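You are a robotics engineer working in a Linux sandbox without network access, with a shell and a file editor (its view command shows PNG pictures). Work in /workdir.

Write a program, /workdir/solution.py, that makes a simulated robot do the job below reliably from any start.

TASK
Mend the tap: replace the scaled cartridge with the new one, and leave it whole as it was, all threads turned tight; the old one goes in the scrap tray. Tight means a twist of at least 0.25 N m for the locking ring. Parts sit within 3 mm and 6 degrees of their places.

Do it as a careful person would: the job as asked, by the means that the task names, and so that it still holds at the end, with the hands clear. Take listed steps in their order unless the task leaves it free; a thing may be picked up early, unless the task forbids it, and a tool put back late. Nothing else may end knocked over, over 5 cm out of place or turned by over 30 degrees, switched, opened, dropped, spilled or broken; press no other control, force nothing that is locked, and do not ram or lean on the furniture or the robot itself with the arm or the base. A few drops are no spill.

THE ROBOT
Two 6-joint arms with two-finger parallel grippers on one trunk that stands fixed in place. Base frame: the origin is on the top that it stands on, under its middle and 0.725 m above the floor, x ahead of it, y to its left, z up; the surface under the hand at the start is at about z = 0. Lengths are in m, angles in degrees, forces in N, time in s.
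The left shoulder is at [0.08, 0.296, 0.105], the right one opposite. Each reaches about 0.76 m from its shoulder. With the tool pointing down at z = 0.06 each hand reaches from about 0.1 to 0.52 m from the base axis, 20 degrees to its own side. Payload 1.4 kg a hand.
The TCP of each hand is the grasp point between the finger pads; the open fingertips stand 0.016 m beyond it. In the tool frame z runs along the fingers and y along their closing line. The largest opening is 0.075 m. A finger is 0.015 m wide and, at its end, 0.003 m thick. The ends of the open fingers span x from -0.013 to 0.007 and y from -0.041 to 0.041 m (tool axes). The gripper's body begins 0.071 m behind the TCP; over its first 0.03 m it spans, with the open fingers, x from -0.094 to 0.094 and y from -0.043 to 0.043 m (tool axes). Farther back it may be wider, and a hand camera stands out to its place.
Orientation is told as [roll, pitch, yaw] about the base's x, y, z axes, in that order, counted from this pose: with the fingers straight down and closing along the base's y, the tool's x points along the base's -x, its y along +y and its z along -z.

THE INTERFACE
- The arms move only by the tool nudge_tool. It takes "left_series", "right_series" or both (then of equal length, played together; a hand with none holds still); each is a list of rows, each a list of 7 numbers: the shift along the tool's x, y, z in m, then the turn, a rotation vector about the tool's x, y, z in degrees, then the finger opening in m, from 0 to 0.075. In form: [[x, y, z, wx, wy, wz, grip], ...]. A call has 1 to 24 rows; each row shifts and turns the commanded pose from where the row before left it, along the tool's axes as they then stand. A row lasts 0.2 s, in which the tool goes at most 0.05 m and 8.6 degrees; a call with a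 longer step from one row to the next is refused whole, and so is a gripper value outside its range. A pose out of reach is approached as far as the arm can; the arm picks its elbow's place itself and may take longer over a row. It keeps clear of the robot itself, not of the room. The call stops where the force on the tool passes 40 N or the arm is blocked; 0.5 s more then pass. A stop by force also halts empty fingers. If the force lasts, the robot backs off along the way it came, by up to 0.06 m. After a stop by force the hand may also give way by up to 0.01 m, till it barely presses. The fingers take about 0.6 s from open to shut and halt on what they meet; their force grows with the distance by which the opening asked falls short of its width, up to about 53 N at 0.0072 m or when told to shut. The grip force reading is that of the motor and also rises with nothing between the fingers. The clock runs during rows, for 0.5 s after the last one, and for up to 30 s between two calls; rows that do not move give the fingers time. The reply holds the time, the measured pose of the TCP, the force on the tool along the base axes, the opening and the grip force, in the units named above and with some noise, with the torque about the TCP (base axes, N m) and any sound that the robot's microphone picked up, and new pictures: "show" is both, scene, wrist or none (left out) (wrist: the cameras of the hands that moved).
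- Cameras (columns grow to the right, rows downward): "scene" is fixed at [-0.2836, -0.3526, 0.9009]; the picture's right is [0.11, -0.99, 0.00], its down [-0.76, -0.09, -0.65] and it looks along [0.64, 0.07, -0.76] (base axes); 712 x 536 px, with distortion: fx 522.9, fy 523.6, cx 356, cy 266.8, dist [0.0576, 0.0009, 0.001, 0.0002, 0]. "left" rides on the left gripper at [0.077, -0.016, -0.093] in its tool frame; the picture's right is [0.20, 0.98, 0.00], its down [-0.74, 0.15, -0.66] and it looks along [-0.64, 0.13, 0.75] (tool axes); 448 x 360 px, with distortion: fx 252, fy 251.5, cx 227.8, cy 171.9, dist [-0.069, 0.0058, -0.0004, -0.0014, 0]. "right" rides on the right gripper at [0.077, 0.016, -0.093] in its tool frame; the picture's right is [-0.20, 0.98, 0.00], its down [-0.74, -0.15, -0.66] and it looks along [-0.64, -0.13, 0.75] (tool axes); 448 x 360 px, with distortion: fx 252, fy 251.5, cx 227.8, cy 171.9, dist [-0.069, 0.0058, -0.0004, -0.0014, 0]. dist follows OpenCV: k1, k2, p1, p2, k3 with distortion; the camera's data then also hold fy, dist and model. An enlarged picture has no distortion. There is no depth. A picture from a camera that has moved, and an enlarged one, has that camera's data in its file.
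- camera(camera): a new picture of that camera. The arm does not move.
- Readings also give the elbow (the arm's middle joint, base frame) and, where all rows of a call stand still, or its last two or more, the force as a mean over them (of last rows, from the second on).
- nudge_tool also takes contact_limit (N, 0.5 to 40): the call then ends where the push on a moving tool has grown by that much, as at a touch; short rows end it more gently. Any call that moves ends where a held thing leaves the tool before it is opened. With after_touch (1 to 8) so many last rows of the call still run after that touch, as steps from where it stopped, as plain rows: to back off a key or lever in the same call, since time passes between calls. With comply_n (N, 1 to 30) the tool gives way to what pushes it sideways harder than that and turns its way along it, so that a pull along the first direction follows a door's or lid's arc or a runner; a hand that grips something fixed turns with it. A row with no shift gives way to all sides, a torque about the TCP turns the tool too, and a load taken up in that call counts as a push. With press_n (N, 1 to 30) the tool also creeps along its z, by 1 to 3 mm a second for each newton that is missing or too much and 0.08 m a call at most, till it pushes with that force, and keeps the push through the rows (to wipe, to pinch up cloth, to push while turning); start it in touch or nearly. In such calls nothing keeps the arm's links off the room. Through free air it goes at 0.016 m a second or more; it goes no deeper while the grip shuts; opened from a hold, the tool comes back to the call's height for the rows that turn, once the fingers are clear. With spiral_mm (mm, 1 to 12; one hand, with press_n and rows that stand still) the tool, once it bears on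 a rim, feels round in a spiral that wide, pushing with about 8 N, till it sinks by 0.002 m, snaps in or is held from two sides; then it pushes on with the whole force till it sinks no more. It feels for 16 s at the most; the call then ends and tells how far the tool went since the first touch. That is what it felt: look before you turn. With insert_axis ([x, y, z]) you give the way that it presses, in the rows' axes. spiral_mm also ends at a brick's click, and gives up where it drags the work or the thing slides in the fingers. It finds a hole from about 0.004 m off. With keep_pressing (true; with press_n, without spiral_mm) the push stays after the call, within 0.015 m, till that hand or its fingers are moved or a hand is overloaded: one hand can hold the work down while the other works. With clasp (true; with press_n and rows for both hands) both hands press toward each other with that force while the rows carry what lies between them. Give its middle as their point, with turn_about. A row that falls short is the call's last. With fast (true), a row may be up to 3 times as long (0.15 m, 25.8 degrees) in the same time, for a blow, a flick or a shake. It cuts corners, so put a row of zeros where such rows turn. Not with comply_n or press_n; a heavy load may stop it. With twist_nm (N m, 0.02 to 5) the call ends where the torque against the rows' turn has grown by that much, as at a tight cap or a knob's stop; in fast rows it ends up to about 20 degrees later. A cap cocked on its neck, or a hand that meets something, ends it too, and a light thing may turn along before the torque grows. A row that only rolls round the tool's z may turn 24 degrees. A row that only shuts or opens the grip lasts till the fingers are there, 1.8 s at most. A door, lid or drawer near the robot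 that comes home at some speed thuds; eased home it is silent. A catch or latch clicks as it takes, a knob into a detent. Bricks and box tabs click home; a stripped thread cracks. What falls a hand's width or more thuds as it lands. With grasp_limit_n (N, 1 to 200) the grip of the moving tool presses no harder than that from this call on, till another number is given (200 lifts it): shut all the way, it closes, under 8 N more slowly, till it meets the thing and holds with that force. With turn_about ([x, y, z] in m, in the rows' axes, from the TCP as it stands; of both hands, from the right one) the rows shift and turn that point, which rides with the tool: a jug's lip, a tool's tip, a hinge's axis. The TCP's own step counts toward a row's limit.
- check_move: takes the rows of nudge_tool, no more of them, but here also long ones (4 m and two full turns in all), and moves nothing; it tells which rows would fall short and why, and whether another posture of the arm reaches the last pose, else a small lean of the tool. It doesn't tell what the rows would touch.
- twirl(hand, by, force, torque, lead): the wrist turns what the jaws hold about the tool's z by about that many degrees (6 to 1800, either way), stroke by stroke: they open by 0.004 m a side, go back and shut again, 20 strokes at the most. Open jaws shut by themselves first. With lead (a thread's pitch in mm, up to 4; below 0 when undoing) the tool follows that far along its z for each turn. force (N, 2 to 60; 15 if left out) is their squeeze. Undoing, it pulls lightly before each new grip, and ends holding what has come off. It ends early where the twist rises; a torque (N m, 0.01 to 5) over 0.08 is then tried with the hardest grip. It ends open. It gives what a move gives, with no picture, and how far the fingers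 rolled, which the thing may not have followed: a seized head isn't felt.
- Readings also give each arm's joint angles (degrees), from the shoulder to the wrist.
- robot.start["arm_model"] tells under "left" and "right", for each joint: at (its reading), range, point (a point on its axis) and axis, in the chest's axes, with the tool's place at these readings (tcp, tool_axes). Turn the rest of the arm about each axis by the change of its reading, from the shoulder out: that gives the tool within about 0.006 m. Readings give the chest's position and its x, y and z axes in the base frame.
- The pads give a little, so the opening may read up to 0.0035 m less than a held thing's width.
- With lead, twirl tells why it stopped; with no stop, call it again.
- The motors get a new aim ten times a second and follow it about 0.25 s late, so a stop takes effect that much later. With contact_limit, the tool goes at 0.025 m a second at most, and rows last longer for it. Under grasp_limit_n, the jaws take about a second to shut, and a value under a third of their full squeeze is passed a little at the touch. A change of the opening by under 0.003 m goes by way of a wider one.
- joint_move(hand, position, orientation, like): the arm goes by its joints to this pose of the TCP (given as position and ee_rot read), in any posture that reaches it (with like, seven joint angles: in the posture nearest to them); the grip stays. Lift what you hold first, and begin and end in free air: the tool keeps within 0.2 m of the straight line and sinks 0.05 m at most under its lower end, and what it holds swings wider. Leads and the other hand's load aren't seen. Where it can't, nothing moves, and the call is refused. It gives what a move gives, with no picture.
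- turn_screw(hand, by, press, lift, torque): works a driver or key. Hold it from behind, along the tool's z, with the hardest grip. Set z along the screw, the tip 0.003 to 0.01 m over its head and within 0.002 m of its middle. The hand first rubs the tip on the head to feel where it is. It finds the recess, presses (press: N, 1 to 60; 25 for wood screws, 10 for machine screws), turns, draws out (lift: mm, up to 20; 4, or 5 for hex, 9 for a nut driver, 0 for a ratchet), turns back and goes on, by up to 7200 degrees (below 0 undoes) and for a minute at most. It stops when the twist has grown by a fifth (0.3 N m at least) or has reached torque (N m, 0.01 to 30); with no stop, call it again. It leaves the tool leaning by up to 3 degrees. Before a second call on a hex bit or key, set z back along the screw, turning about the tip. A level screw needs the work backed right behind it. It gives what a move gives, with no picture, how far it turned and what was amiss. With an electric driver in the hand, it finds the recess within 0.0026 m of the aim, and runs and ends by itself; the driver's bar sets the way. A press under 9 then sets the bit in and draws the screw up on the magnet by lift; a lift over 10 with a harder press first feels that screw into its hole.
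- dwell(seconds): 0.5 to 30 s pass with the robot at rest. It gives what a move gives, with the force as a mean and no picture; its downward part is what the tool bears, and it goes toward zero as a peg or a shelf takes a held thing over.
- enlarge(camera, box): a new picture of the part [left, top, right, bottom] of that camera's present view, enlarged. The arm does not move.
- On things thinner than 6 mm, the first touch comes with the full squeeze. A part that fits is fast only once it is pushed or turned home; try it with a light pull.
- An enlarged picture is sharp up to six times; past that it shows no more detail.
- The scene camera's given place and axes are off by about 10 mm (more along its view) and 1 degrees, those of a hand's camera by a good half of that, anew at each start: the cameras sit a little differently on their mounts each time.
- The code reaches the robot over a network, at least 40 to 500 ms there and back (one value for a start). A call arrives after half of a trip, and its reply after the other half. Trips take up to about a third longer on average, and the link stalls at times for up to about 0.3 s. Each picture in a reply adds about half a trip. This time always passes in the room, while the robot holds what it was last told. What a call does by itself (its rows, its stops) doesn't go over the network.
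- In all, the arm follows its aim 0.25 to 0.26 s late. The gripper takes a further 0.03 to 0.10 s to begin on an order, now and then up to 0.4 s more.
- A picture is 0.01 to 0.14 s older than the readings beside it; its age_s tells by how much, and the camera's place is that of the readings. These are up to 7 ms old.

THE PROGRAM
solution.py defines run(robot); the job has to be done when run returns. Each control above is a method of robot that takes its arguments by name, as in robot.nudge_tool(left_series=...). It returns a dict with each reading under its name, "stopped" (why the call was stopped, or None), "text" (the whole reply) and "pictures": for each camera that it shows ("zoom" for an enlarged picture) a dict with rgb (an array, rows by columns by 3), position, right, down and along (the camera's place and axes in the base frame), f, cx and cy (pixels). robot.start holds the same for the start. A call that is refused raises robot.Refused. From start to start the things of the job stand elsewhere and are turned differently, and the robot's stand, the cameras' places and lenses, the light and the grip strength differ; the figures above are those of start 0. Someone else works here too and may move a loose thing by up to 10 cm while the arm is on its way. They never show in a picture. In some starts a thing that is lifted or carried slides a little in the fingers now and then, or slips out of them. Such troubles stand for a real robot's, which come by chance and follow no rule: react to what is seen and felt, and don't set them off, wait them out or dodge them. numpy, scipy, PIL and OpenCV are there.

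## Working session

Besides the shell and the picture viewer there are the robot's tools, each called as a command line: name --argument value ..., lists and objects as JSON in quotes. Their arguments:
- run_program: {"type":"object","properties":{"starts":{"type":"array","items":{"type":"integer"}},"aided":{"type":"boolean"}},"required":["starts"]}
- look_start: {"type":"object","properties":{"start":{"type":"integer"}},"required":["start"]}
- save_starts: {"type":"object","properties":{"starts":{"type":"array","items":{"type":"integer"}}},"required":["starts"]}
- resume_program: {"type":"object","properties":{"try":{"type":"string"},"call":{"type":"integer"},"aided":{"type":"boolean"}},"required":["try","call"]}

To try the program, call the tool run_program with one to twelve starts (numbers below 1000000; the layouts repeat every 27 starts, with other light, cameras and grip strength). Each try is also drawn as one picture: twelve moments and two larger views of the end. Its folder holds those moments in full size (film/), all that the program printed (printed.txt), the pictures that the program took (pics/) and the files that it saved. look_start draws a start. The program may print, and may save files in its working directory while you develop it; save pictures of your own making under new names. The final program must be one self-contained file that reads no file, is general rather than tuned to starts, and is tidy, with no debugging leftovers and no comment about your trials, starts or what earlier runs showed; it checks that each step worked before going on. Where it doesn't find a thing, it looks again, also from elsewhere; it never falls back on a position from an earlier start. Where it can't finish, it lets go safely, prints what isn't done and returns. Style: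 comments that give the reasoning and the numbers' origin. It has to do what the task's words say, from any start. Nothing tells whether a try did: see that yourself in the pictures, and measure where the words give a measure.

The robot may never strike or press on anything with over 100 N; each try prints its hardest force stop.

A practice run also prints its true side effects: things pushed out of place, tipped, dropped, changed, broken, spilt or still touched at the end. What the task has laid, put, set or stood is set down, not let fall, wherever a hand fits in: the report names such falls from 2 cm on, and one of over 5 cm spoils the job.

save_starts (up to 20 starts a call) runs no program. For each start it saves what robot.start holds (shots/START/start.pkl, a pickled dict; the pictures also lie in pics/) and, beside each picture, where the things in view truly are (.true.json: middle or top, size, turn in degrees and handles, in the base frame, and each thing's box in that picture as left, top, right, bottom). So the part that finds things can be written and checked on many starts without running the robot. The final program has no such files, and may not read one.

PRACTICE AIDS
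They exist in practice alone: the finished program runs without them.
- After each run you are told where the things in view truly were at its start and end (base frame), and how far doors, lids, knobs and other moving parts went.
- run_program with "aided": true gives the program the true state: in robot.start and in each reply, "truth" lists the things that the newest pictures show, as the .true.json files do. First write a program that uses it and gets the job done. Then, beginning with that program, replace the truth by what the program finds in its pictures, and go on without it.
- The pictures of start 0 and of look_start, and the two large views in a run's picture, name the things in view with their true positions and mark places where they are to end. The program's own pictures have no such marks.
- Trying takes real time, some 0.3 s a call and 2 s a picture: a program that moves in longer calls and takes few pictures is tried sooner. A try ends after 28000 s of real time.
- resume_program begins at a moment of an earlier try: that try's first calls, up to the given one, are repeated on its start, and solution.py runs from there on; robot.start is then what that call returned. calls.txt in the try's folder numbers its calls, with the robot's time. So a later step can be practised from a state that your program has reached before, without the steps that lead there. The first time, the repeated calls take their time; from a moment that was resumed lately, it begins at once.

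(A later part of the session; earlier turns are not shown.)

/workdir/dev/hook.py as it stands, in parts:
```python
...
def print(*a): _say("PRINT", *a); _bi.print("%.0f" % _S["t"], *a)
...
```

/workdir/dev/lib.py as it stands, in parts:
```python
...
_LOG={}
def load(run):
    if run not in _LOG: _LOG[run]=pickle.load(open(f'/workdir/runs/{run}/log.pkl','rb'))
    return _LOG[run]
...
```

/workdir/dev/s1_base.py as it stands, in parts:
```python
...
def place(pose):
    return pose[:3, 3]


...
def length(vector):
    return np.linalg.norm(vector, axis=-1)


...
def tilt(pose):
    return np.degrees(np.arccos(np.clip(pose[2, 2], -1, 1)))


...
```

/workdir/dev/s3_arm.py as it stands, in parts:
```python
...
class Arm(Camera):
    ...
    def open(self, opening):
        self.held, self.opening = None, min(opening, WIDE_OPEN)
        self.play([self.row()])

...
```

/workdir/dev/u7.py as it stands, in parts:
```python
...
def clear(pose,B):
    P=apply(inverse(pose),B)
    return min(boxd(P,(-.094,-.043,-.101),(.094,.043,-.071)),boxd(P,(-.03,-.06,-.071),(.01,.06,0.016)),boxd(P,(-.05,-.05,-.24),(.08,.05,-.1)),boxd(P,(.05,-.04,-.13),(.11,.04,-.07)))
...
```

```bash
cd /workdir; cat dev/s3_arm.py; cat dev/lg.sh dev/fl.sh dev/vw.py dev/lib.py dev/sk.py dev/ed.py
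```

```text
# ---------------------------------------------------------------------------- the robot

WIDE_OPEN = 0.075
HIGH = 0.165  # the TCP's height on the way: a held part passes 25 mm over whatever stands on the table


class Camera:
    """One of the robot's cameras."""

    def __init__(self, robot, name):
        self.robot, self.name = robot, name
        self.wide = View(robot.start["pictures"][name])

    def shoot(self, box=None):
        """A new picture; with a box, an enlarged one of that part of the view."""
        if box is None:
            return View(self.robot.camera(camera=self.name)["pictures"][self.name])
        reply = self.robot.enlarge(camera=self.name, box=[int(round(edge)) for edge in box])
        return View(reply["pictures"]["zoom"], self.wide.wood)

    def look(self):
        self.wide = self.shoot()
        return self.wide

    def level(self, point):
        """How a thing that stands upright at a point is turned, by this camera's readings."""
        return np.eye(4)

    def levelled(self):
        """The last wide picture, with the camera's pose righted as far as its error is known."""
        return self.wide

    def zoom(self, points):
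        """An enlarged picture that holds these points, as far as the camera sees them."""
        size = self.wide.size
        pixels = np.clip(self.wide.pixels(points), 0, size)
        low, high = pixels.min(0), pixels.max(0)
        half = size / 2 * np.clip(((high - low) / size).max(), 1 / 6, 1)  # sharp up to six times
        middle = np.clip((low + high) / 2, half, size - half)
        return self.shoot([*(middle - half), *(middle + half)])


class Arm(Camera):
    """An arm with its hand and the camera on it."""

    def __init__(self, robot, name):
        super().__init__(robot, name)
        self.reply = robot.start
        self.opening = WIDE_OPEN  # as ordered
        self.held = None          # the part between the fingers,
        self.hold = None          # its pose in the tool's frame,
        self.grasped = None       # and the opening at which they met it
        self.snapped = False      # whether a snap fit was heard to take, and not to pop off again
        self.inward = 1 if name == "right" else -1  # the sense of a swing toward the other arm
        self.read_pose()
        self.sag = np.zeros(3)    # the tilt of what is upright, by the readings at a bearing of 0
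        self.mount = self.given_mount = inverse(self.pose) @ self.wide.pose  # the camera's pose on the tool
        self.calibrated = False
        model, joints = robot.start["arm_model"][name], [0, 1, 3, 4, 5, 6]  # the third one is a dummy
        chest = np.array(robot.start["chest position"])
        self.rest, self.limits = np.array(model["at"])[joints], np.array(model["range"])[joints]
        self.pivots, self.axes = np.array(model["point"])[joints] + chest, unit(np.array(model["axis"])[joints])
        self.rest_pose = frame(Rotation.from_matrix(np.array(model["tool_axes"]).T).as_matrix(), model["tcp"] + chest)
        self.base = self.pivots[0] * [1, 1, 0]

    # ---- seeing

    def read_pose(self):
        axes = Rotation.from_euler("xyz", self.reply[self.name + "_ee_rot"], degrees=True).as_matrix()
        self.pose = frame(axes @ HANGING, self.reply[self.name + "_position"])

    @property
    def width(self):
        return self.reply[self.name + "_opening"]

    @property
    def idle(self):
        """Whether the arm has not moved yet."""
        return self.reply is self.robot.start

    def shoot(self, box=None):
        for _ in range(3):
            view = super().shoot(box)
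            if length(angles(inverse(view.pose) @ self.pose @ self.given_mount)) < 0.7:
                break
            self.play([self.row()] * 3)  # it has moved since the last reading: a stretched arm sways for a while
        view.pose = self.pose @ self.mount
        if self.calibrated:
            for finger in finger_points(self.width):
                view.hide(apply(self.pose, finger))
        return view

    def zoom(self, points):
        self.wide.pose = self.pose @ self.mount
        return super().zoom(points)

    def note_level(self, upright):
        """Learn the arm's sag from the measured pose of an upright thing. It swings round with the arm."""
        self.sag = apply(turn(z=-heading(place(upright) - self.base)), np.degrees(np.cross(UP, upright[:3, 2])))

    def level(self, point):
        return turn(*apply(turn(z=heading(point - self.base)), self.sag))

    def levelled(self):
        view = copy(self.wide)
        view.pose = about(place(self.pose), inverse(self.level(place(self.pose)))) @ view.pose
        return view

    def mask_held(self, view):
        if self.held:
            for block in self.held.blocks:
                view.hide(apply(self.pose @ self.hold, block))
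        return view

    def calibrate(self):
        """Find where the camera truly sits, some 6 mm off its given place, from the open fingers."""
        if self.calibrated:
            return
        view = self.shoot([100, 90, 348, 290])  # where the fingers show
        view.pose = self.given_mount

        def outline(eye):
            return fingers_outline(eye, self.width)

        guesses = [shift(*view.pose[:3, 2] * depth) for depth in np.arange(-4, 5) * 0.007]
        tool, share, _ = seek(view, outline, guesses, (0.016, 0.016, 0), [0.004, 0.004, 0.006, 0.6, 0.6, 0.6], view.pose)
        if share > 0.75:
            self.mount, self.calibrated = inverse(tool) @ self.given_mount, True

    # ---- reach

    def reaches(self, pose):
        """Whether the joints can take this pose with 2 degrees to spare, by damped Newton steps."""
        joints = self.rest.astype(float)
        joints[[0, 5]] = self.polar(pose)[[0, 5]] * [self.inward, -self.inward]  # the arms are mirror images
        for _ in range(30):
            chain, pivots, axes = np.eye(4), [], []
            for pivot, axis, angle in zip(self.pivots, self.axes, joints - self.rest):
                pivots.append(apply(chain, pivot))
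                axes.append(chain[:3, :3] @ axis)
                chain = chain @ about(pivot, turn(*axis * angle))
            tool = chain @ self.rest_pose
            error = np.r_[place(pose) - place(tool), 0.2 * np.radians(angles(pose @ inverse(tool)))]
            if length(error) < 1e-4:
                return bool(np.all((joints > self.limits[:, 0] + 2) & (joints < self.limits[:, 1] - 2)))
            slopes = np.hstack([np.cross(axes, place(tool) - pivots), 0.2 * np.array(axes)])
            step = np.degrees(np.linalg.solve(slopes @ slopes.T + 1e-5 * np.eye(6), slopes @ error))
            joints += step * min(1, 20 / np.abs(step).max())
        return False

    def polar(self, pose):
        """Bearing, radius and height from the arm's base; then outward lean, side lean and roll."""
        offset = place(pose) - self.base
        bearing = heading(offset)
        axes = (turn(z=-bearing) @ pose)[:3, :3] @ HANGING
        pitch, lean, roll = Rotation.from_matrix(axes).as_euler("YXZ", degrees=True)
        return np.array([bearing, length(offset[:2]), offset[2], -pitch, lean, roll])

    def from_polar(self, bearing, radius, z, outward, lean=0.0, roll=0.0):
        return (shift(*self.base) @ turn(z=bearing) @ shift(radius, 0, z)
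                @ turn(y=-outward) @ turn(x=lean) @ turn(z=roll) @ frame(HANGING))

    def leaned(self, pose, point=None):
        """The pose, leaned outward about a point as little as brings it in reach: pointing
        straight down, the hand gets no higher than 0.16 and no farther than 0.45."""
        point = place(pose) if point is None else point
        axis = np.cross(unit((place(pose) - self.base) * [1, 1, 0]), UP)
        for angle in [0, 1, 2, 3, *range(5, 60, 3)]:
            tried = about(point, turn(*axis * angle)) @ pose
            if self.reaches(tried):
                return tried
        return pose

    def above(self, pose):
        """The pose at the height of travel over another; that high, the hand keeps 0.125 from the arm's base."""
        bearing, radius, z, outward, _, roll = self.polar(pose)
        return self.leaned(self.from_polar(bearing, max(radius, 0.125), max(z, HIGH), max(outward, 10), 0, roll))

    def route(self, start, goal):
        """Poses that lead up, in, round, out and down."""
        first, last = self.polar(self.above(start)), self.polar(self.above(goal))
        inner = min(first, last, key=lambda end: end[1])[1:5]
        if abs(last[0] - first[0]) > 15 or abs(last[5] - first[5]) > 40:
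            inner = [np.clip(inner[0], 0.18, 0.25), HIGH, 12, 0]  # farther out, a swing could brush the leaflet
        stations = [self.polar(start), first, *(np.r_[end[0], inner, end[5]] for end in (first, last)),
                    last, self.polar(goal)]
        poses = []
        for a, b in zip(stations, stations[1:]):
            pace = (np.abs(b - a) / [8, 0.04, 0.04, 8, 8, 8]).max()
            pace = max(pace, abs(b[0] + b[5] - a[0] - a[5]) / 8)
            poses += [self.from_polar(*step) for step in np.linspace(a, b, int(pace + 0.9) + 1)[1:]]
        return poses

    def free(self, poses):
        """Whether the robot would let the hand follow these poses without meeting its own body."""
        kept = [pose for k, pose in enumerate(poses) if k % 3 == 0 or k >= len(poses) - 10][-24:]
        try:
            return "short" not in self.robot.check_move(**{self.name + "_series": self.rows(kept, 9, 999)})["text"]
        except self.robot.Refused:
            return False

    # ---- moving

    def rows(self, poses, step, spin):
        """Rows that lead from the present pose through these, in steps of at most this size."""
        rows, now = [], self.pose
        for pose in poses:
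            origin, change = now, inverse(now) @ pose
            count = max(1, int(np.ceil(max(length(place(change)) / step, length(angles(change)) / spin))))
            for share in np.arange(1, count + 1) / count:
                then = origin @ shift(*place(change) * share) @ turn(*angles(change) * share)
                rows.append(self.row(*place(inverse(now) @ then), *angles(inverse(now) @ then)))
                now = then
        return rows

    def row(self, x=0, y=0, z=0, wx=0, wy=0, wz=0):
        return [float(value) for value in (x, y, z, wx, wy, wz, self.opening)]

    def play(self, rows, **options):
        """Run rows. Returns whether a limit given among the options stopped them."""
        for first in range(0, len(rows), 24):
            self.reply = self.robot.nudge_tool(**{self.name + "_series": rows[first:first + 24]}, **options)
            self.read_pose()
            self.snapped = (self.snapped or "snap" in self.reply["text"]) and "pop" not in self.reply["text"]
            # The pads give 3.5 mm at most.
            if self.held and (abs(self.width - self.grasped) > 0.004 or "left the tool" in self.reply["text"]):
                raise Trouble(f"the {self.held.name} slipped")
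            if self.reply["stopped"]:
                if "contact_limit" in options or "twist_nm" in options:
                    return True
                raise Trouble(f"the {self.name} hand was stopped: {self.reply['stopped']}")
        return False

    def move(self, poses, step=0.045, **options):
        return self.play(self.rows(poses, step, 8.5), **options)

    def settle(self, goal, tolerance=0.001, tries=3, step=0.02):
        """Go to a pose; whether that took a move. Friction leaves the hand short, so order the rest anew."""
        for done in range(tries):
            miss = inverse(self.pose) @ goal
            if length(place(miss)) < tolerance and length(angles(miss)) < 800 * tolerance:
                return done > 0
            self.move([goal], step)
        return True

    def rise(self, step, point, pace=0.008):
        """Go up by a step: straight at first, then leaning about a point as far as the reach requires."""
        goal = self.leaned(shift(*step) @ self.pose, point + step)
        self.move([shift(*step * 0.6) @ self.pose, goal], pace)
        self.settle(goal, 0.005, 1)

    def travel(self, goal):
        self.move(self.route(self.pose, goal) or [goal])
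        if length(place(self.pose) - place(goal)) > 0.025:
            self.move([goal])
        if length(place(self.pose) - place(goal)) > 0.025:
            raise Trouble(f"the {self.name} hand cannot get to where it is needed")

    def press(self, direction, depth, force):
        """Go along a direction until the hand stalls against something; whether it did."""
        line, stalled = self.pose, False
        while not stalled and (place(self.pose) - place(line)) @ direction < depth:
            before = place(self.pose) @ direction
            ahead = before - place(line) @ direction + (force + 10) * MM  # the arm gives about 1 mm a newton
            self.move([shift(*direction * ahead) @ line], 0.004, contact_limit=force)
            # A stop alone proves nothing, for the joints' friction shows in the force too.
            stalled = place(self.pose) @ direction - before < 0.0012
        return stalled

    def open(self, opening):
        self.held, self.opening = None, min(opening, WIDE_OPEN)
        self.play([self.row()])

    def close(self, part, pose, force=30):
        """Shut the fingers on a part that stands at this pose."""
        hold = inverse(self.pose) @ pose
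        self.opening = 0.0
        self.play([self.row()], grasp_limit_n=force)
        if abs(self.width - part.width(hold) + 0.001) > 0.004:
            self.open(part.width(hold) + 0.016)
            raise Trouble(f"the fingers did not close on the {part.name}")
        # The pads centre the part between them and turn it square to them.
        axis = hold[:3, 2]
        hold = turn(*np.degrees(np.cross(axis, unit(axis * ([0, 1, 0] if endwise(hold) else [1, 0, 1]))))) @ hold
        self.held, self.hold, self.grasped = part, shift(y=-apply(hold, part.middle)[1]) @ hold, self.width

    def still_holds(self, least):
        """After a slip, let the fingers close on what is left; whether that is at least this wide."""
        part, self.held = self.held, None
        self.play([self.row()] * 5)
        if self.width > least:
            self.held, self.grasped = part, self.width
        return self.held is not None
#!/bin/bash
# lg.sh run from to : compact log between times
awk -v a=$2 -v b=$3 '$1+0>=a && $1+0<=b || $1!~/^[0-9.]+$/' runs/$1/log.txt | sed -E 's/ +/ /g; s/\[ /[/g; s/ \]/]/g; s/([0-9])\.([] ])/\1\2/g; s/-0([] ])/0\1/g; s/d=\[0 0 0\] //; s/w=\[0 0 0\] //; s/, / /g; s/\(<\[.*>\) \.//; s/stopped in row ([0-9]+) .*/STOP\1/; s/\{.contact_limit.: ([0-9.]+)\}/cl\1/; s/\{.grasp_limit_n.: ([0-9]+)\}/gl\1/; s/\{.twist_nm.: ([0-9.]+)\}/tw\1/; s/moved //' | grep -v -E '^ ?[0-9.]+ (TRACK_TAP|TRACK_HELD.*|FREE_SPOTS.*|= True)$' | cut -c1-${4:-170}
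#!/bin/bash
# fl.sh run t0 t1 : flow of main steps
awk -v a=$2 -v b=$3 '$1+0>=a && $1+0<=b' runs/$1/log.txt | grep -E "PRINT|PICK_UP|SET_DOWN|PUT_ON|RECOVER|STRIP|REFIT|SCRAP|SEARCH|LOCATE|CHOOSE|heard" | sed -E 's/ +/ /g; s/<\[.*//; s/#[0-9]+ .*heard: ([a-z]+).*/\1/; s/(cover|locking|cartridge|wood)//g; s/right/R/; s/left/L/; s/PICK_UP/P/; s/SET_DOWN/S/; s/LOCATE/Lo/; s/CHOOSE/c/; s/ 0\.\]/]/; s/\. / /g; s/^ ?([0-9]+)\.[0-9]/\1/; s/ handle//; s/ +/ /g' | cut -c1-70 | awk '{printf "%s| ", $0} END {print ""}' | fold -w 230
exec(open('/workdir/dev/lib.py').read())
# vw.py cols H run:v,v,v ...   (v-: no overlay)
cols,H=int(sys.argv[1]),int(sys.argv[2]);ims=[]
for a in sys.argv[3:]:
    run,vs=a.split(':')
    for s in vs.split(','):
        i=int(s.rstrip('-'));v=getview(run,i);k=max(1,H/v.rgb.shape[0])
        im=cv2.resize(v.rgb.astype(np.uint8),None,fx=k,fy=k,interpolation=cv2.INTER_CUBIC)[...,::-1].copy()
        F=[f for f in load(run)['fits'] if f['v']==i];t=''
        if F and not s.endswith('-'):
            best={}
            for f in F:
                if f['share']>=best.get(f['name'],{'share':-1})['share']: best[f['name']]=f
            for f,col in zip(best.values(),[(0,255,0),(0,0,255),(255,0,255),(255,255,0)]):
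                t+=' %.2f'%f['share']
                for px in f['px']:
                    for u in px.astype(float):
                        if np.abs(u).max()<2000: cv2.circle(im,tuple(int(a) for a in np.round(((u+.5)*k-.5)*16)),18,col,-1,cv2.LINE_AA,4)
        ims.append((im,f"{run[-7:]} v{i} t{v.e['t']:.0f} {(v.e['where'] or [''])[-1]}{t}"))
sheet(ims,cols,H=H)
import sys,pickle,glob,json,time
sys.path.insert(0,'/workdir/dev')
for f in ('s1_base','s2_fit'): exec(compile(open(f'/workdir/dev/{f}.py').read(),f,'exec'))
from layouts import layout
np.set_printoptions(precision=1,suppress=True,linewidth=220)
def draw(view,outline,pose,scale=1,im=None,col=(0,255,0)):
    if im is None: im=cv2.resize(view.rgb.astype(np.uint8),None,fx=scale,fy=scale,interpolation=cv2.INTER_CUBIC)[...,::-1].copy()
    for k,p,px,n in project(view,outline,pose):
        for u in px[view.shows(px)]: cv2.circle(im,tuple(int(a) for a in np.round(((u+.5)*scale-.5)*16)),10,col,-1,cv2.LINE_AA,4)
    return im
def sheet(ims,cols,out='/tmp/m.png',H=300):
    o=[]
    for im in ims:
        t=None
        if isinstance(im,tuple): im,t=im
        W=int(H*1.25);s=min(H/im.shape[0],W/im.shape[1]);im=cv2.resize(im,None,fx=s,fy=s,interpolation=cv2.INTER_AREA if s<1 else cv2.INTER_CUBIC)
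        c=np.zeros((H,W,3),np.uint8);c[:im.shape[0],:im.shape[1]]=im[:H,:W]
        if t: cv2.putText(c,t,(3,12),0,0.45,(0,255,255),1)
        o.append(c)
    while len(o)%cols: o.append(o[0]*0)
    cv2.imwrite(out,np.vstack([np.hstack(o[i:i+cols]) for i in range(0,len(o),cols)]))
def eul(T): return Rotation.from_matrix(T[:3,:3]).as_euler('xyz',degrees=True)
def calibrate(items,make,p0,reach=.0015,sig=3.,free=None,rounds=4):
    """items: (view,pose); make(p)->outline. Joint fit of p (and of the poses if free=play)."""
    from scipy.optimize import least_squares
    p=np.array(p0,float);poses=[T for v,T in items];N=len(p)
    for rd in range(rounds):
        rows=[];rhs=[]
        Hs=np.eye(N)/sig**2;gs=(p-p0)/sig**2;alle=[]
        for k,(v,_) in enumerate(items):
            T=poses[k]
            if free is not None: T=poses[k]=fit(v,make(p),T,free,reach)[0]
            eye=apply(inverse(T),v.eye)/MM;E0=make(p)(eye);Es=[make(p+.01*d)(eye) for d in np.eye(N)]
            J=[];e=[];w=[];Jp=[]
            for j,ed in enumerate(E0):
                m=ed.seen
                if not m.any(): continue
                X=ed.points[m]*MM;px=v.pixels(apply(T,X));a=v.pixels(apply(T,X+1e-4*ed.along[m]));o=v.pixels(apply(T,X+1e-4*ed.outward[m]))
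                n=unit(a-px+1e-9)[:,::-1]*[1,-1];n*=np.sign((n*(o-px)).sum(1))[:,None];sc=v.scale(apply(T,X.mean(0)))*MM
                off,sl=nearest_rise(v.contrast(ed.kind),px,n,max(1.5,reach/MM*sc*(1 if rd<rounds-1 else .6)))
                w.append(np.clip((sl-1.5)/3,0,1)*v.shows(px,3));e.append(-off/sc)
                J.append(np.stack([((v.pixels(apply(T,Ei[j].points[m]*MM))-px)*n).sum(1)/.01/sc for Ei in Es],1))
                Jp.append(np.stack([((v.pixels(apply(T@shift(*d[:3]*MM*.01)@turn(*d[3:]*.01),X))-px)*n).sum(1)/.01/sc for d in np.eye(6)],1))
            if not J: continue
            J,e,w,Jp=map(np.concatenate,(J,e,w,Jp));s=.6 if rd<2 else .3;alle.append(e[w>0]);w=w/(1+(e/s)**2)**2/s**2/4
            H=J.T@(w[:,None]*J);g=J.T@(w*e)
            if free is not None:
                A=Jp.T@(w[:,None]*Jp)+np.diag(1/(np.array(free)*[1e3,1e3,1e3,1,1,1])**2);B=Jp.T@(w[:,None]*J)
                H-=B.T@np.linalg.solve(A,B);g-=B.T@np.linalg.solve(A,Jp.T@(w*e))
            Hs+=H;gs+=g
        p=p-np.linalg.solve(Hs,gs)
        print(np.round(p,2).tolist(),'med %.3f'%np.median(np.abs(np.concatenate(alle))))
    print('sd',np.round(np.sqrt(np.diag(np.linalg.inv(Hs))),2).tolist())
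    return p,poses
_LOG={}
def load(run):
    if run not in _LOG: _LOG[run]=pickle.load(open(f'/workdir/runs/{run}/log.pkl','rb'))
    return _LOG[run]
def getview(run,i):
    e=load(run)['views'][i];pic=dict(e['pic']);pic['rgb']=cv2.imdecode(pic['rgb'],1)
    v=View(pic,e['wood']);v.pose=e['pose'] if 'pose' in e else v.pose@e['corr'];v.e=e;v.tool=v.pose@inverse(e['mount']);v.id=i
    if e['cam']!='scene' and e['width'] is not None:
        for f in finger_points(e['width']): v.hide(apply(v.tool,f))
    return v
PARTS={p.name:p for p in (OLD,NEW,RING,DOME,HANDLE)}
def draw2(view,outline,pose,k=1.5):
    """green: on an edge, red: edge elsewhere, blue: no edge"""
    im=cv2.resize(view.rgb.astype(np.uint8),None,fx=k,fy=k,interpolation=cv2.INTER_CUBIC)[...,::-1].copy();sc=view.scale(place(pose))
    for kind,p,px,n in project(view,outline,pose):
        off,sl=nearest_rise(view.contrast(kind),px,n,max(1.5,.0007*sc))
        for u,o,s,m in zip(px,off,sl,view.shows(px,3)):
            if m: cv2.circle(im,tuple(int(a) for a in np.round(((u+.5)*k-.5)*16)),24,(255,80,0) if s<=1.5 else (0,255,0) if abs(o)<max(.7,.0003*sc) else (0,0,255),-1,cv2.LINE_AA,4)
    return im
# sk.py RUN t0 t1 "part name" : fits of a part with the truth
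import sys, pickle, numpy as np
D=pickle.load(open(f"/workdir/runs/{sys.argv[1]}/log.pkl","rb")); V=D["views"]; a,b=float(sys.argv[2]),float(sys.argv[3]); name=sys.argv[4]
key={"tap handle":"handle","cover dome":"dome","locking ring":"ring","new cartridge":"new","scaled cartridge":"old"}[name]; lo=float(sys.argv[5]) if len(sys.argv)>5 else 0
F={}
for f in D["fits"]:
    if f["name"].startswith(key): F.setdefault(f["v"],[]).append(f)
for i,v in enumerate(V):
    if a<=v["t"]<=b and i in F and max(f["share"] for f in F[i])>=lo:
        t=(v["truth"] or {}).get(name); s=""
        for f in F[i]:
            z=f["pose"][:3,2]; s+="| %.2f/%d t%.0f h%.0f %s"%(f["share"],f["count"],np.degrees(np.arccos(np.clip(z[2],-1,1))),np.degrees(np.arctan2(z[1],z[0])),(f["pose"][:3,3]*1000).round().astype(int))
        print(i,"%.0f"%v["t"],v["cam"][0],v["where"][-1], t and ((np.array(t["centre"])*1000).astype(int).tolist(),t["tilt"]),s)
class Ed:
    def __init__(s,f): s.f='/workdir/dev/'+f+'.py'; s.s=open(s.f).read()
    def rep(s,a,b):
        assert s.s.count(a)==1,(s.s.count(a),a); s.s=s.s.replace(a,b); s.save(); return s
    def between(s,a,b,new):
        i=s.s.index(a); j=s.s.index(b,i); s.s=s.s[:i]+new+s.s[j:]; s.save(); return s
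    def save(s): open(s.f,'w').write(s.s)
```

```bash
cd /workdir; ls runs | grep 020; dev/lg.sh 020_start162 150 185 190 | head -70
```

```text
020_start162
020_start163
020_start164
020_start165
020_start166
020_start172
020_start173
020_start174
020_start178
020_start182
020_start184
020_start186
 150.5 #95 r 4r d=[-9.1 1.7 11.8] w=[-0.1 -0.4 0] g=0 cl5 -> p=[243.9 -489.5 34.3] e=[-5.9 43.9 40.9] F=[1.0 0.5 -0.3] Tz=0.0 o=55.9 STOP4
 150.5 LET_GO right
 151.6 #96 r 1r g=71 -> p=[245.8 -488.2 32.8] e=[-6.2 43.3 40.7] F=[0.2 1.1 -0.6] Tz=0.01 o=71.1
 153.4 #97 r 5r d=[35.7 -4.1 -37.7] g=71 -> p=[245 -488.7 82.7] e=[-6.1 43.3 40.6] F=[0.0 -0.3 -1.3] Tz=0.0 o=71.1
 153.4 LOCATE right cover dome
 153.4 HOVER right [241.7 -492.2 0] 0
 158.6 #99 r 21r d=[36.3 47 -83] w=[7.3 -41.2 93.4] g=71 -> p=[200.3 -448.6 165] e=[0.1 -10.3 -46.4] F=[-0.6 0.6 -1.9] Tz=0.04 o=71.1
 158.6 CALIBRATE
 158.6 SEE_LOOSE right cover dome 0.33
 158.6 seek v39 o 0.18/39 [28.7 -34.3 -0.5][0 0.9 0] -> <[271 -527.7 5.7][-4.4 -1.5 0]>
 158.6 seek v39 dome 0.26/30 [4.5 -7.9 -14][0.7 -0.5 -0.5] -> <[275.9 -536.6 -7.5][-3.7 -2 -0.4]>
 158.6 seek v39 o 0.39/113 [-8 -7.4 36.9][137 -0.9 -2.2] -> <[260.2 -498.9 38.5][57.8 84.3 -79.3]>
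 158.6 seek v39 dome 0.65/47 [-0.4 -0.4 0][0 -0.2 0] -> <[259.9 -498.6 38.9][56 84.2 -81.2]>
 158.6 = 0.6528
 158.6 HOVER right [337.1 -404.1 0]
 163.7 #103 r 6r d=[-26 92.7 5.5] w=[-5.3 0.3 -25.2] g=71 -> p=[279.6 -383.7 167.5] e=[0.2 -10.3 -21.7] F=[-2.4 0.5 -2.4] Tz=-0.05 o=71.1
 163.7 CALIBRATE
 163.7 SEE_LOOSE right cover dome
 163.7 seek v41 o 0.17/38 [16.4 1.6 1.7][-0.2 0.9 0] -> <[265.6 -512.7 4.7][-4.6 -1.3 0]>
 163.7 seek v41 dome 0.24/27 [-2 2.5 3.8][0.9 -0.4 -0.6] -> <[263.6 -510 8.2][-3.7 -1.8 -0.5]>
 163.7 seek v41 o 0.37/110 [-10.5 23.7 42.7][135.4 0.5 1.3] -> <[272.9 -488.6 38.8][84.9 85.3 -50.5]>
 163.7 seek v41 dome 0.59/86 [-0.2 0 0][0 0.2 0] -> <[272.8 -488.6 38.9][87.8 85.3 -47.6]>
 163.7 = 0.585
 163.7 CHOOSE right cover dome <[274.1 -491.3 35.4][87.8 85.3 -47.6]> 
 163.7 = <[18.4 0 15.4][-180 -50 -180]>
 163.7 PICK_UP right cover dome <[18.4 0 15.4][-180 -50 -180]>
 167.8 #107 r 1r g=72 -> p=[279.8 -383.8 167.6] e=[0.2 -10.4 -21.7] F=[-1.0 0.0 -1.7] Tz=-0.04 o=71.1
 173.2 #108 r 23r d=[-83.9 -32.6 84.5] w=[10.2 35.1 114.9] g=72 -> p=[258.6 -508.1 87.5] e=[5.7 39.1 -131.2] F=[0.8 -0.2 1.9] Tz=-0.01 o=71.1
 173.2 TRACK_LOOSE right cover dome
 173.2 seek v42 dome 0.39/22 [-7.9 1.3 17.8][1 0.3 0] -> <[261.8 -504.3 43.4][92 85.3 -44.4]>
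 173.2 PRINT Trouble: the cover dome is not where it was.
 173.2 RECOVER cover dome
 174.7 #110 r 1r g=72 -> p=[258.6 -508.1 87.4] e=[5.6 39.1 -131.2] F=[1.0 -0.2 1.2] Tz=-0.04 o=71.1
 176.4 #111 r 5r d=[33.2 4 -40.6] g=72 -> p=[258.7 -507.9 135.7] e=[5.1 39.5 -131.5] F=[0.1 -0.9 -0.3] Tz=0.0 o=71.1
 176.4 STRIP cover dome
 176.4 FETCH right cover dome .
 176.4 LOCATE right cover dome
 176.4 HOVER right [261.2 -504 0] 0
 181.5 #113 r 20r d=[16 -54.5 -37.3] w=[-7.5 -37.9 -91.3] g=72 -> p=[218.8 -461.1 167.2] e=[0.1 -10.6 -46.0] F=[-1.4 -0.4 -1.5] Tz=-0.02 o=71.1
 181.5 CALIBRATE
 181.5 SEE_LOOSE right cover dome 0.33
 181.5 seek v44 o 0.18/42 [-8.9 -26.6 -5][-0.4 1.4 0] -> <[253.3 -532.3 -0.9][-4.6 -1.1 -0.1]>
 181.5 seek v44 dome 0.31/36 [-0.3 -0.5 -0.2][-0.7 0.6 0.5] -> <[253.1 -532.7 -1][-5.3 -0.5 0.4]>
 181.5 seek v44 o 0.39/114 [-11.8 9.8 15.8][138.6 -0.5 -1.3] -> <[258.5 -493.4 40.1][67.6 84.7 -71]>
 181.5 seek v44 dome 0.60/87 [2.7 4.7 0.9][-1.4 -1.5 -0.1] -> <[261.1 -497.7 37.8][52.4 84.1 -84.9]>
 181.5 = 0.5959
 181.5 HOVER right [356.8 -416.2 0]
```

```bash
cd /workdir; python3 dev/sk.py 020_start162 150 215 "cover dome" 0.3 | cut -c1-250; python3 dev/vw.py 3 400 020_start162:39,41,42 020_start184:81,86 020_start162:47
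```

```text
39 159 r see_loose ([251, -484, 29], 90) | 0.26/30 t4 h119 [ 276 -537   -7]| 0.65/47 t87 h-137 [ 260 -499   39]
41 164 r see_loose ([251, -484, 29], 90) | 0.24/27 t4 h116 [ 264 -510    8]| 0.59/86 t90 h-135 [ 273 -489   39]
42 173 r track_loose ([251, -484, 29], 90) | 0.39/22 t90 h-136 [ 262 -504   43]
44 182 r see_loose ([251, -484, 29], 90) | 0.31/36 t5 h95 [ 253 -533   -1]| 0.60/87 t86 h-137 [ 261 -498   38]
46 186 r see_loose ([251, -484, 29], 90) | 0.28/32 t5 h125 [ 269 -524  -10]| 0.55/81 t89 h-135 [ 273 -489   37]
47 196 r track_loose ([251, -484, 29], 90) | 0.31/22 t90 h-134 [ 263 -503   33]
49 204 r see_loose ([251, -484, 29], 90) | 0.28/33 t5 h100 [ 253 -532    0]| 0.73/106 t87 h-136 [ 261 -497   38]
51 209 r see_loose ([251, -484, 29], 90) | 0.27/31 t5 h135 [ 270 -519   -1]| 0.58/85 t90 h-135 [ 274 -490   38]
```

View /tmp/m.png

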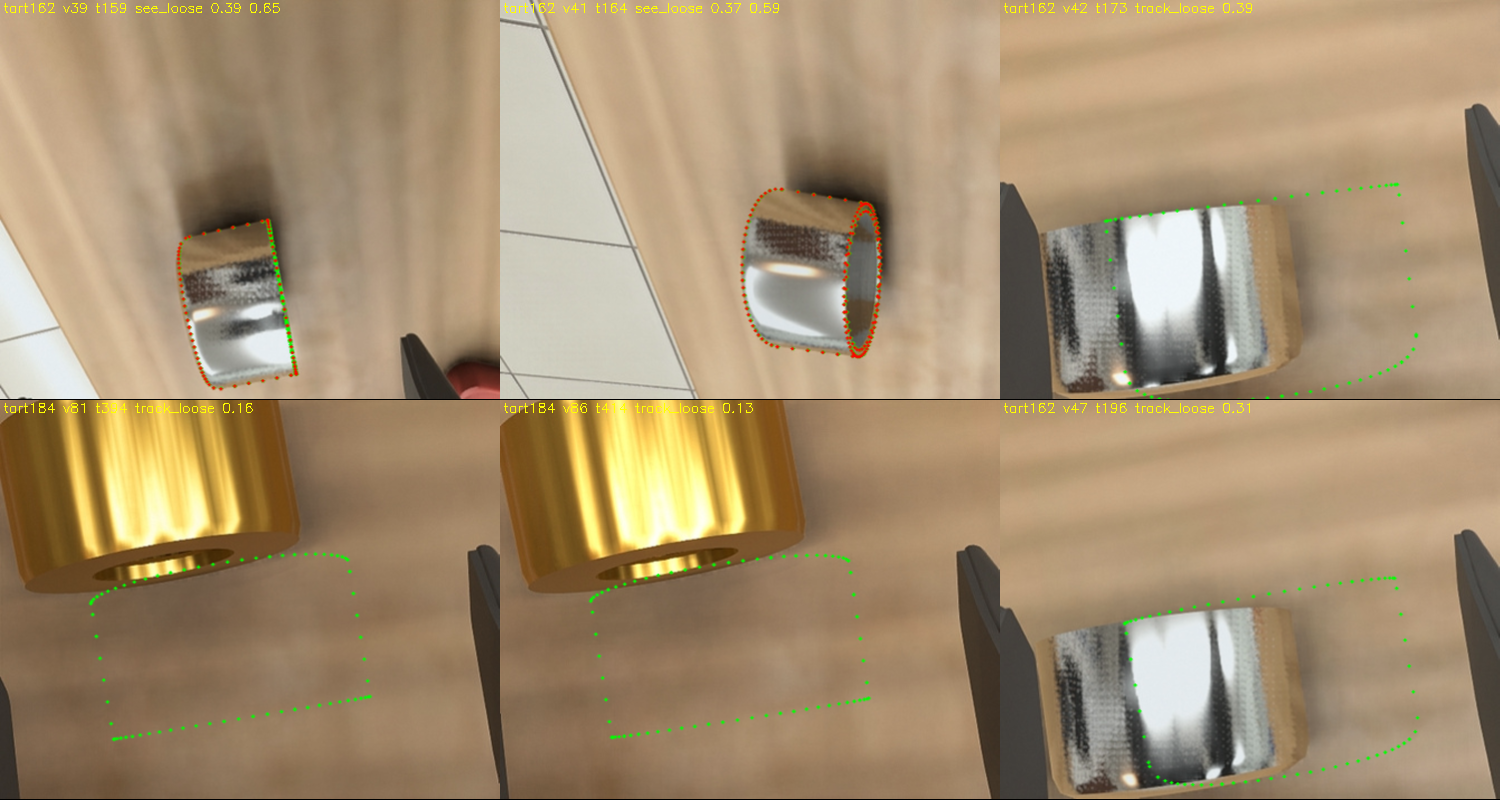

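```bash
cd /workdir; python3 dev/sk.py 020_start184 360 420 "locking ring" 0.0 | cut -c1-250; dev/lg.sh 020_start184 360 396 190 | grep -v seek | head -40
```

```text
73 361 r track_held ([267, -481, 33], 179) | 0.72/68 t173 h-179 [ 269 -476   40]| 0.72/68 t173 h-178 [ 269 -476   40]
75 367 r track_held ([303, -506, 168], 143) | 0.80/75 t140 h-117 [ 308 -492  176]| 0.81/76 t140 h-117 [ 308 -492  176]
76 370 r track_held ([300, -504, 49], 108) | 0.66/63 t103 h-130 [ 315 -491   61]| 0.78/77 t101 h-130 [ 314 -491   60]
78 381 r see_loose ([306, -497, 25], 90) | 0.22/32 t3 h-25 [ 292 -502   -9]| 0.81/58 t86 h-131 [ 304 -481   12]
80 385 r see_loose ([306, -497, 25], 90) | 0.25/36 t4 h-8 [ 298 -523  -14]| 0.59/86 t86 h-130 [ 307 -496   21]
81 394 r track_loose ([306, -497, 25], 90) | 0.16/11 t86 h-130 [ 299 -496    9]
83 402 r see_loose ([306, -497, 25], 90) | 0.20/29 t3 h-40 [ 290 -496   -7]| 0.79/57 t93 h50 [ 287 -498   14]
85 406 r see_loose ([306, -497, 25], 90) | 0.23/33 t4 h8 [ 299 -522  -14]| 0.56/82 t86 h-131 [ 307 -496   20]
86 414 r track_loose ([306, -497, 25], 90) | 0.13/9 t86 h-131 [ 299 -495    9]
 361.1 #237 r 4r d=[-14.7 -1.7 -20.2] g=0 -> p=[269.8 -477.2 32.7] e=[-5.3 -35.1 -42.2] F=[-2.7 0.4 -3.0] Tz=0.08 o=48.4
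 361.1 fit v73 ring 0.72/68 [-0.1 -0.7 0.1][0.3 0.3 -0.5] -> <[268.7 -475.9 40.4][-180 -6.6 -179.5]>
 361.1 PARK right . ()
 361.1 FREE_SPOT . locking ring ()
 361.1 = [305 -500 0]
 361.1 SET_DOWN right [305 -500 0] wood
 367.4 #240 r 21r d=[-60.9 -64.3 -106.3] w=[-8.1 22.9 -92.1] g=0 -> p=[307 -494.4 168.9] e=[-10.7 -0.3 50.5] F=[-1.5 1.0 -3.5] Tz=-0.06 o=48.4
 367.4 fit v75 ring 0.80/75 [0.1 0 0][-0.3 -0.5 0.7] -> <[308.2 -491.6 176.2][157.6 -34.6 -81.1]>
 369.8 #243 r 6r d=[-29.7 8 106.7] w=[-13.1 39.4 -4.7] g=0 -> p=[309.7 -495.5 58.1] e=[4.6 38.4 53.4] F=[-1.3 0.3 -0.5] Tz=0.0 o=48.4
 369.8 fit v76 ring 0.66/63 [-0.5 -0.5 0.3][0.6 -0.5 -0.1] -> <[314.5 -490.8 61.1][106.5 -39.7 -51.1]>
 371.1 #245 r 1r d=[-11.5 0.2 14.4] w=[0.2 0.6 0] g=0 -> p=[311.3 -496 44.9] e=[3.8 38.7 53.0] F=[2.8 -0.2 6.8] Tz=-0.12 o=48.4
 371.9 #246 r 1r d=[-2.9 2.6 4.5] w=[-0.4 0.4 -0.4] g=0 -> p=[311.4 -495.9 44.6] e=[3.7 38.6 53.0] F=[3.4 -1.0 10.2] Tz=-0.22 o=48.5
 371.9 settled set_down tol 2.0 over 4.9 miss 5.7
 371.9 PRESS [0 0 -1000] 0.05 5
 373.3 #247 r 4r d=[-9.4 -0.8 11.7] g=0 cl5 -> p=[310.7 -495.3 44.6] e=[4.1 38.3 53.1] F=[-0.5 0.2 -0.2] Tz=0.01 o=48.9 STOP4
 373.3 LET_GO right
 374.3 #248 r 1r g=64 -> p=[310.9 -495.3 44.9] e=[3.8 38.4 52.8] F=[-0.9 -1.3 1.0] Tz=0.04 o=63.5
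 375.9 #249 r 5r d=[32.4 2.7 -40.8] g=64 -> p=[310.6 -496 93] e=[3.8 38.6 52.8] F=[-0.7 0.3 -0.9] Tz=-0.03 o=63.5
 375.9 LOCATE right locking ring
 375.9 HOVER right [307 -500.7 0] 0
 380.7 #251 r 20r d=[24.9 61.4 -75.5] w=[14 -36.9 93.7] g=64 -> p=[261.1 -462.7 167.1] e=[-0.1 -10.5 -38.5] F=[-1.5 0.5 -1.5] Tz=0.03 o=63.5
 380.7 CALIBRATE
 380.7 SEE_LOOSE right locking ring 0.33
 380.7 = 0.8056
 380.7 HOVER right [391.4 -402.2 0]
 384.6 #255 r 5r d=[-21.7 95.2 6.9] w=[-4.5 0.5 -20.9] g=64 -> p=[333 -382.4 165.1] e=[0.4 -9.6 -17.2] F=[-4.1 -0.1 -2.1] Tz=0.01 o=63.5
 384.6 CALIBRATE
 384.6 SEE_LOOSE right locking ring
 384.6 = 0.589
 384.6 CHOOSE right locking ring <[307.1 -496.1 21.3][-38.2 84.7 -168.6]> 
 384.6 = <[16.9 0 14.1][-180 -50 -180]>
 384.6 PICK_UP right locking ring <[16.9 0 14.1][-180 -50 -180]>
 388.4 #259 r 1r g=65 -> p=[333.2 -382.5 164.8] e=[0.1 -9.6 -17.1] F=[-0.5 -0.9 -1.1] Tz=0.07 o=64.7
 393.7 #260 r 23r d=[-55.4 -20.9 94.8] w=[17.8 30.6 116.8] g=65 -> p=[294.7 -515.7 74.7] e=[-3.1 35.5 -132.7] F=[-0.3 2.5 -0.4] Tz=-0.01 o=64.7
 393.7 TRACK_LOOSE right locking ring
 393.7 PRINT Trouble: the locking ring is not where it was.
 393.7 RECOVER locking ring
 394.9 #262 r 1r g=65 -> p=[294.2 -515.2 75.2] e=[-3.3 35.6 -132.9] F=[-0.1 0.8 0.0] Tz=-0.04 o=64.7
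```

```bash
cd /workdir; cat > /tmp/u30.py <<'E'
exec(open('/workdir/dev/lib.py').read())
# first close looks that failed: wide box on the (narrow) logged pictures
import glob,os
for run in sorted(glob.glob('/workdir/runs/02*')+glob.glob('/workdir/runs/01[789]*')):
    run=os.path.basename(run)
    try: D=load(run)
    except Exception as e: continue
    ds=[];prev=None
    for f in D['fits']:
        if f['where'][-1]=='track_loose':
            first = not (prev is not None and prev['where'][-1]=='track_loose' and f['v']-prev['v']==1)
            if first:
                d=place(f['pose'])-place(f['guess']); v=D['views'][f['v']]; tool=v['pose']@inverse(v['mount'])
                ds.append("%s%.0f/%.0f:%.2f"%(f['name'][0],length(d)*1000,180-tilt(tool),f['share']))
        prev=f
    print(run[:3],run[9:],' '.join(ds)[:330]); _LOG.clear()
E
python3 /tmp/u30.py
```

```text
017 32 h16/39:0.65
017 33 h7/41:0.66 d2/40:0.74 n12/4:0.97 n11/6:0.93 n4/9:0.93 n8/41:0.77 n3/2:0.96 r3/2:0.87 d7/18:0.53 d10/39:0.87 d5/39:0.77 d10/38:0.84 d4/39:0.78 d11/38:0.89 d4/39:0.78 d6/40:0.90 d4/1:0.83 h5/1:0.18 h5/1:0.67 h6/1:0.75 h5/1:0.74
017 34 h9/6:0.59 h4/0:0.62
017 35 
017 36 r5/39:0.52 o5/29:0.85 n4/3:0.98
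017 40 h8/3:0.82 d8/23:0.77 r9/2:0.87 n5/3:0.97 n5/4:0.95 r7/2:0.87 d11/39:0.71 d6/39:0.74 d7/42:0.73 d6/2:0.79 h6/2:0.83
017 41 d20/40:0.27 d20/40:0.22
017 42 d4/41:0.72 o5/1:0.69 o8/41:0.63 n4/1:0.94 n6/40:0.93 n4/1:0.95 r6/1:0.83 d6/27:0.81 d7/30:0.86
017 45 h5/1:0.79 r4/1:0.85 r6/2:0.86 n4/2:0.93 n7/16:0.68 n10/12:0.60 n10/39:0.97 n6/3:0.97 r2/1:0.87 d4/1:0.80 h4/1:0.89
017 46 
017 48 
017 57 d14/20:0.81 o7/3:0.67 n6/4:0.91 r10/3:0.86 d14/38:0.45 d10/44:0.70 d11/44:0.64 d4/44:0.58 d15/32:0.48 d15/32:0.81 d21/38:0.76 d10/44:0.74 d12/44:0.62 d17/44:0.64 d18/29:0.67 d16/38:0.41 d6/3:0.72 h9/5:0.69
018 111 o3/2:0.75 n5/4:0.90 r11/4:0.86 d9/3:0.77 h8/7:0.57
018 113 n3/1:0.96 r7/3:0.87 d4/2:0.79 h7/1:0.71
018 114 n10/5:0.97 n4/3:0.92 r5/2:0.87 d7/3:0.66 h4/1:0.86
018 115 n4/8:0.97 r4/2:0.88 d2/1:0.81 h5/2:0.66
018 116 n8/3:0.96 r15/5:0.86 d12/5:0.68 h15/3:0.64
018 117 n5/3:0.97 r8/2:0.84 d6/2:0.72 h7/1:0.55
018 121 n5/3:0.96 r6/2:0.87 d7/2:0.66 h7/3:0.79
018 122 n3/1:0.98 r6/2:0.85 d5/2:0.82 h6/2:0.62
018 123 n19/2:0.07 n5/2:0.94 r7/1:0.87 d4/1:0.74 h6/1:0.66
018 126 n6/3:0.95 n3/3:0.96 n4/4:0.94 r2/1:0.91 d4/2:0.83 h5/2:0.84
018 127 d5/39:0.67 d4/38:0.81 n4/1:0.98 r6/2:0.85 d5/2:0.79 d9/39:0.69 d12/30:0.90 d12/30:0.87 d11/30:0.91 d14/30:0.93 d13/30:0.87 d13/30:0.89 d6/2:0.79 h10/2:0.74
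018 129 n1/1:0.96 r4/1:0.84 d1/1:0.77 h7/3:0.63
019 135 d12/5:0.76 h12/6:0.66 d11/5:0.79 h12/6:0.66 d13/7:0.81 h12/7:0.69 d13/7:0.78 h12/6:0.79
019 136 h6/1:0.69 d10/2:0.72 d4/2:0.72 h7/1:0.77 d3/2:0.74 h6/1:0.77 d4/2:0.70 h6/1:0.75 d5/2:0.75 h5/2:0.75
019 137 d7/4:0.72 h6/2:0.81 d7/4:0.72 h6/2:0.85 d6/4:0.75 h6/1:0.84 d6/4:0.73 h6/2:0.76
019 140 d4/2:0.82 h7/1:0.70 d4/2:0.83 h6/1:0.70 d4/2:0.79 h18/1:0.05 h8/1:0.71 d4/2:0.79 h5/1:0.72
019 143 d13/4:0.79 h9/1:0.35 h15/4:0.69 d13/5:0.77 h16/4:0.63 h15/3:0.72 d14/5:0.75 h15/3:0.73 d13/5:0.79 d14/4:0.73 h14/3:0.72
019 145 d6/0:0.81 h7/1:0.81 d4/1:0.85 h6/0:0.79 d2/1:0.84 h6/1:0.78 d5/0:0.80 h6/1:0.81
019 147 h11/2:0.58 d9/4:0.77 h13/2:0.65 d7/4:0.75 h13/3:0.62 h11/3:0.60 h8/21:0.55 d8/4:0.79 h15/40:0.52 h15/40:0.52 h13/35:0.83 h14/10:0.53 d9/4:0.69 h10/3:0.58 h9/3:0.63
019 149 d5/2:0.81 h9/3:0.60 d4/2:0.85 h8/2:0.65 d4/2:0.84 h9/2:0.64 d3/2:0.80 h9/2:0.59
019 151 d3/2:0.79 h9/1:0.67 d2/1:0.77 h10/1:0.63 d3/1:0.82 h8/1:0.62 d4/1:0.80 h10/1:0.53
019 153 d6/4:0.72 h4/2:0.78 d5/3:0.71 h4/1:0.85 d6/3:0.70 h4/1:0.86 d8/4:0.72 h4/1:0.94
019 155 d4/1:0.77 h6/2:0.71 d9/3:0.69 h17/2:0.11 h7/4:0.71 d10/3:0.70 h7/2:0.70 d9/3:0.70 h6/2:0.71
019 158 d8/2:0.69 h5/2:0.65 d2/2:0.77 h5/1:0.68 d2/2:0.76 h5/2:0.60 d6/2:0.70 h5/1:0.67
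020 162 d14/46:0.67 d20/39:0.39 d17/39:0.31 d18/40:0.33 d17/39:0.39 d19/39:0.35
020 163 
020 164 h11/41:0.78 h13/5:0.47 h6/1:0.71 d6/42:0.73
020 165 
020 166 h8/41:0.65 h14/5:0.49 h19/7:0.40 h16/23:0.36 h16/24:0.51 h13/26:0.40 h12/7:0.43
020 172 
020 173 h9/2:0.68
020 174 h9/39:0.82 h4/8:0.50 h5/8:0.78 h7/23:0.63
020 178 o5/2:0.76 n3/2:0.91 n5/1:0.97 r4/2:0.83 d3/2:0.73 h4/1:0.73
020 182 r5/40:0.66 r17/31:0.93 r14/39:0.36 r16/38:0.96 n3/2:0.97 n7/22:0.98 n13/39:0.99 n3/2:0.94 r5/2:0.89 d3/1:0.79 h5/1:0.80
020 184 h13/7:0.57 h11/5:0.72 r12/38:0.85 r14/36:0.16 r14/35:0.13 r12/35:0.14 r12/35:0.16 r13/35:0.16
020 186 r15/43:0.17 r7/41:0.60 r13/38:0.34 r15/38:0.44 n5/1:0.98 n17/12:0.94 n18/39:0.34 n18/39:0.46 n9/5:0.95 r13/4:0.85 d13/7:0.77 h12/5:0.95
```

```bash
cd /workdir; dev/fl.sh 020_start166 0 2000; echo; dev/fl.sh 020_start174 0 2000; cat runs/020_start166/printed.txt | head -20
```

```text
12 SEARCH new | 12 STRIP| 12 c R | 12 P R | 43 pop| 43 PRINT TEST natural drop 5 8| 49 PRINT Trouble: the slipped.| 49 RECOVER| 58 STRIP| 58 Lo R| 69 SEARCH 0.33| 177 c R | 177 c R | 177 P R | 204 S R [ 320 -365.] | 226 Lo R| 231 
c R | 231 c R | 231 P R | 251 PRINT Trouble: something keeps the hand from the.| 251 RECOVER| 256 STRIP| 256 Lo R| 282 c R | 282 c R | 282 P R | 302 PRINT Trouble: something keeps the hand from the.| 302 RECOVER| 307 STRIP| 307 Lo
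 R| 310 c R | 310 c R | 310 P R | 329 PRINT Trouble: the is not where it was.| 329 RECOVER| 333 STRIP| 333 Lo R| 335 c R | 335 c R | 335 P R | 353 PRINT Trouble: something keeps the hand from the.| 353 RECOVER| 358 STRIP| 358 Lo R
| 360 c R | 360 c R | 360 P R | 379 PRINT Trouble: something keeps the hand from the.| 379 RECOVER| 384 STRIP| 384 Lo R| 387 c R | 387 c R | 387 P R | 407 PRINT Trouble: something keeps the hand from the.| 407 RECOVER| 414 PRINT N
ot done: strip the.| 414 PRINT Not done: strip the dome.| 414 PRINT Not done: strip the ring.| 414 PRINT Not done: scrap the scaled .| 414 PRINT Not done: refit the new .| 414 PRINT Not done: refit the ring.| 414 PRINT Not done: r
efit the dome.| 414 PRINT Not done: refit the.| 

7 SEARCH new | 7 STRIP| 7 c L | 7 P L | 38 pop| 46 PRINT TEST tilted drop -90 72 0.092| 50 PRINT Trouble: test drop.| 50 RECOVER| 61 STRIP| 61 Lo L| 82 c L | 82 c L | 82 P L | 107 S L [305 185.] | 120 Lo L| 125 c L | 125 c L | 125
 P L | 146 S L [305 185.] | 165 Lo L| 169 c L | 169 c L | 169 P L | 191 S L [300 160.] | 203 PRINT Trouble: the slipped.| 203 RECOVER| 213 STRIP| 213 Lo L| 221 c L | 221 c L | 221 P L | 243 S L [305 185.] | 259 PRINT Trouble: foun
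d nothing to set the on.| 259 RECOVER| 261 S L [305 185.] | 276 PRINT Trouble: found nothing to set the on.| 276 RECOVER| 277 S L [305 185.] | 292 PRINT Trouble: found nothing to set the on.| 292 RECOVER| 294 S L [305 185.] | 309 
PRINT Trouble: found nothing to set the on.| 309 RECOVER| 311 S L [305 185.] | 326 PRINT Trouble: found nothing to set the on.| 326 RECOVER| 328 S L [305 185.] | 340 PRINT Trouble: found nothing to set the on.| 349 PRINT Not done:
 strip the.| 349 PRINT Not done: strip the dome.| 349 PRINT Not done: strip the ring.| 349 PRINT Not done: scrap the scaled .| 349 PRINT Not done: refit the new .| 349 PRINT Not done: refit the ring.| 349 PRINT Not done: refit the
 dome.| 349 PRINT Not done: refit the.| 
44 TEST natural drop handle 5 8
49 Trouble: the handle slipped.
solution.py:1776: UserWarning: Gimbal lock detected. Setting third angle to zero since it is not possible to uniquely determine all angles.
  if isinstance(x, (list, tuple)): return "(" + ",".join(_show(i) for i in x[:4]) + ")"
251 Trouble: something keeps the hand from the handle.
solution.py:1807: UserWarning: Gimbal lock detected. Setting third angle to zero since it is not possible to uniquely determine all angles.
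  if out is not None and not isinstance(out, View): _say("=", _show(out))
solution.py:1804: UserWarning: Gimbal lock detected. Setting third angle to zero since it is not possible to uniquely determine all angles.
  _say(name.upper(), *map(_show, a)); _S["depth"] += 1; _S.setdefault("stack", []).append(name)
302 Trouble: something keeps the hand from the handle.
329 Trouble: the handle is not where it was.
354 Trouble: something keeps the hand from the handle.
380 Trouble: something keeps the hand from the handle.
407 Trouble: something keeps the hand from the handle.
414 Not done: strip the handle.
414 Not done: strip the cover dome.
414 Not done: strip the locking ring.
414 Not done: scrap the scaled cartridge.
414 Not done: refit the new cartridge.
414 Not done: refit the locking ring.
```

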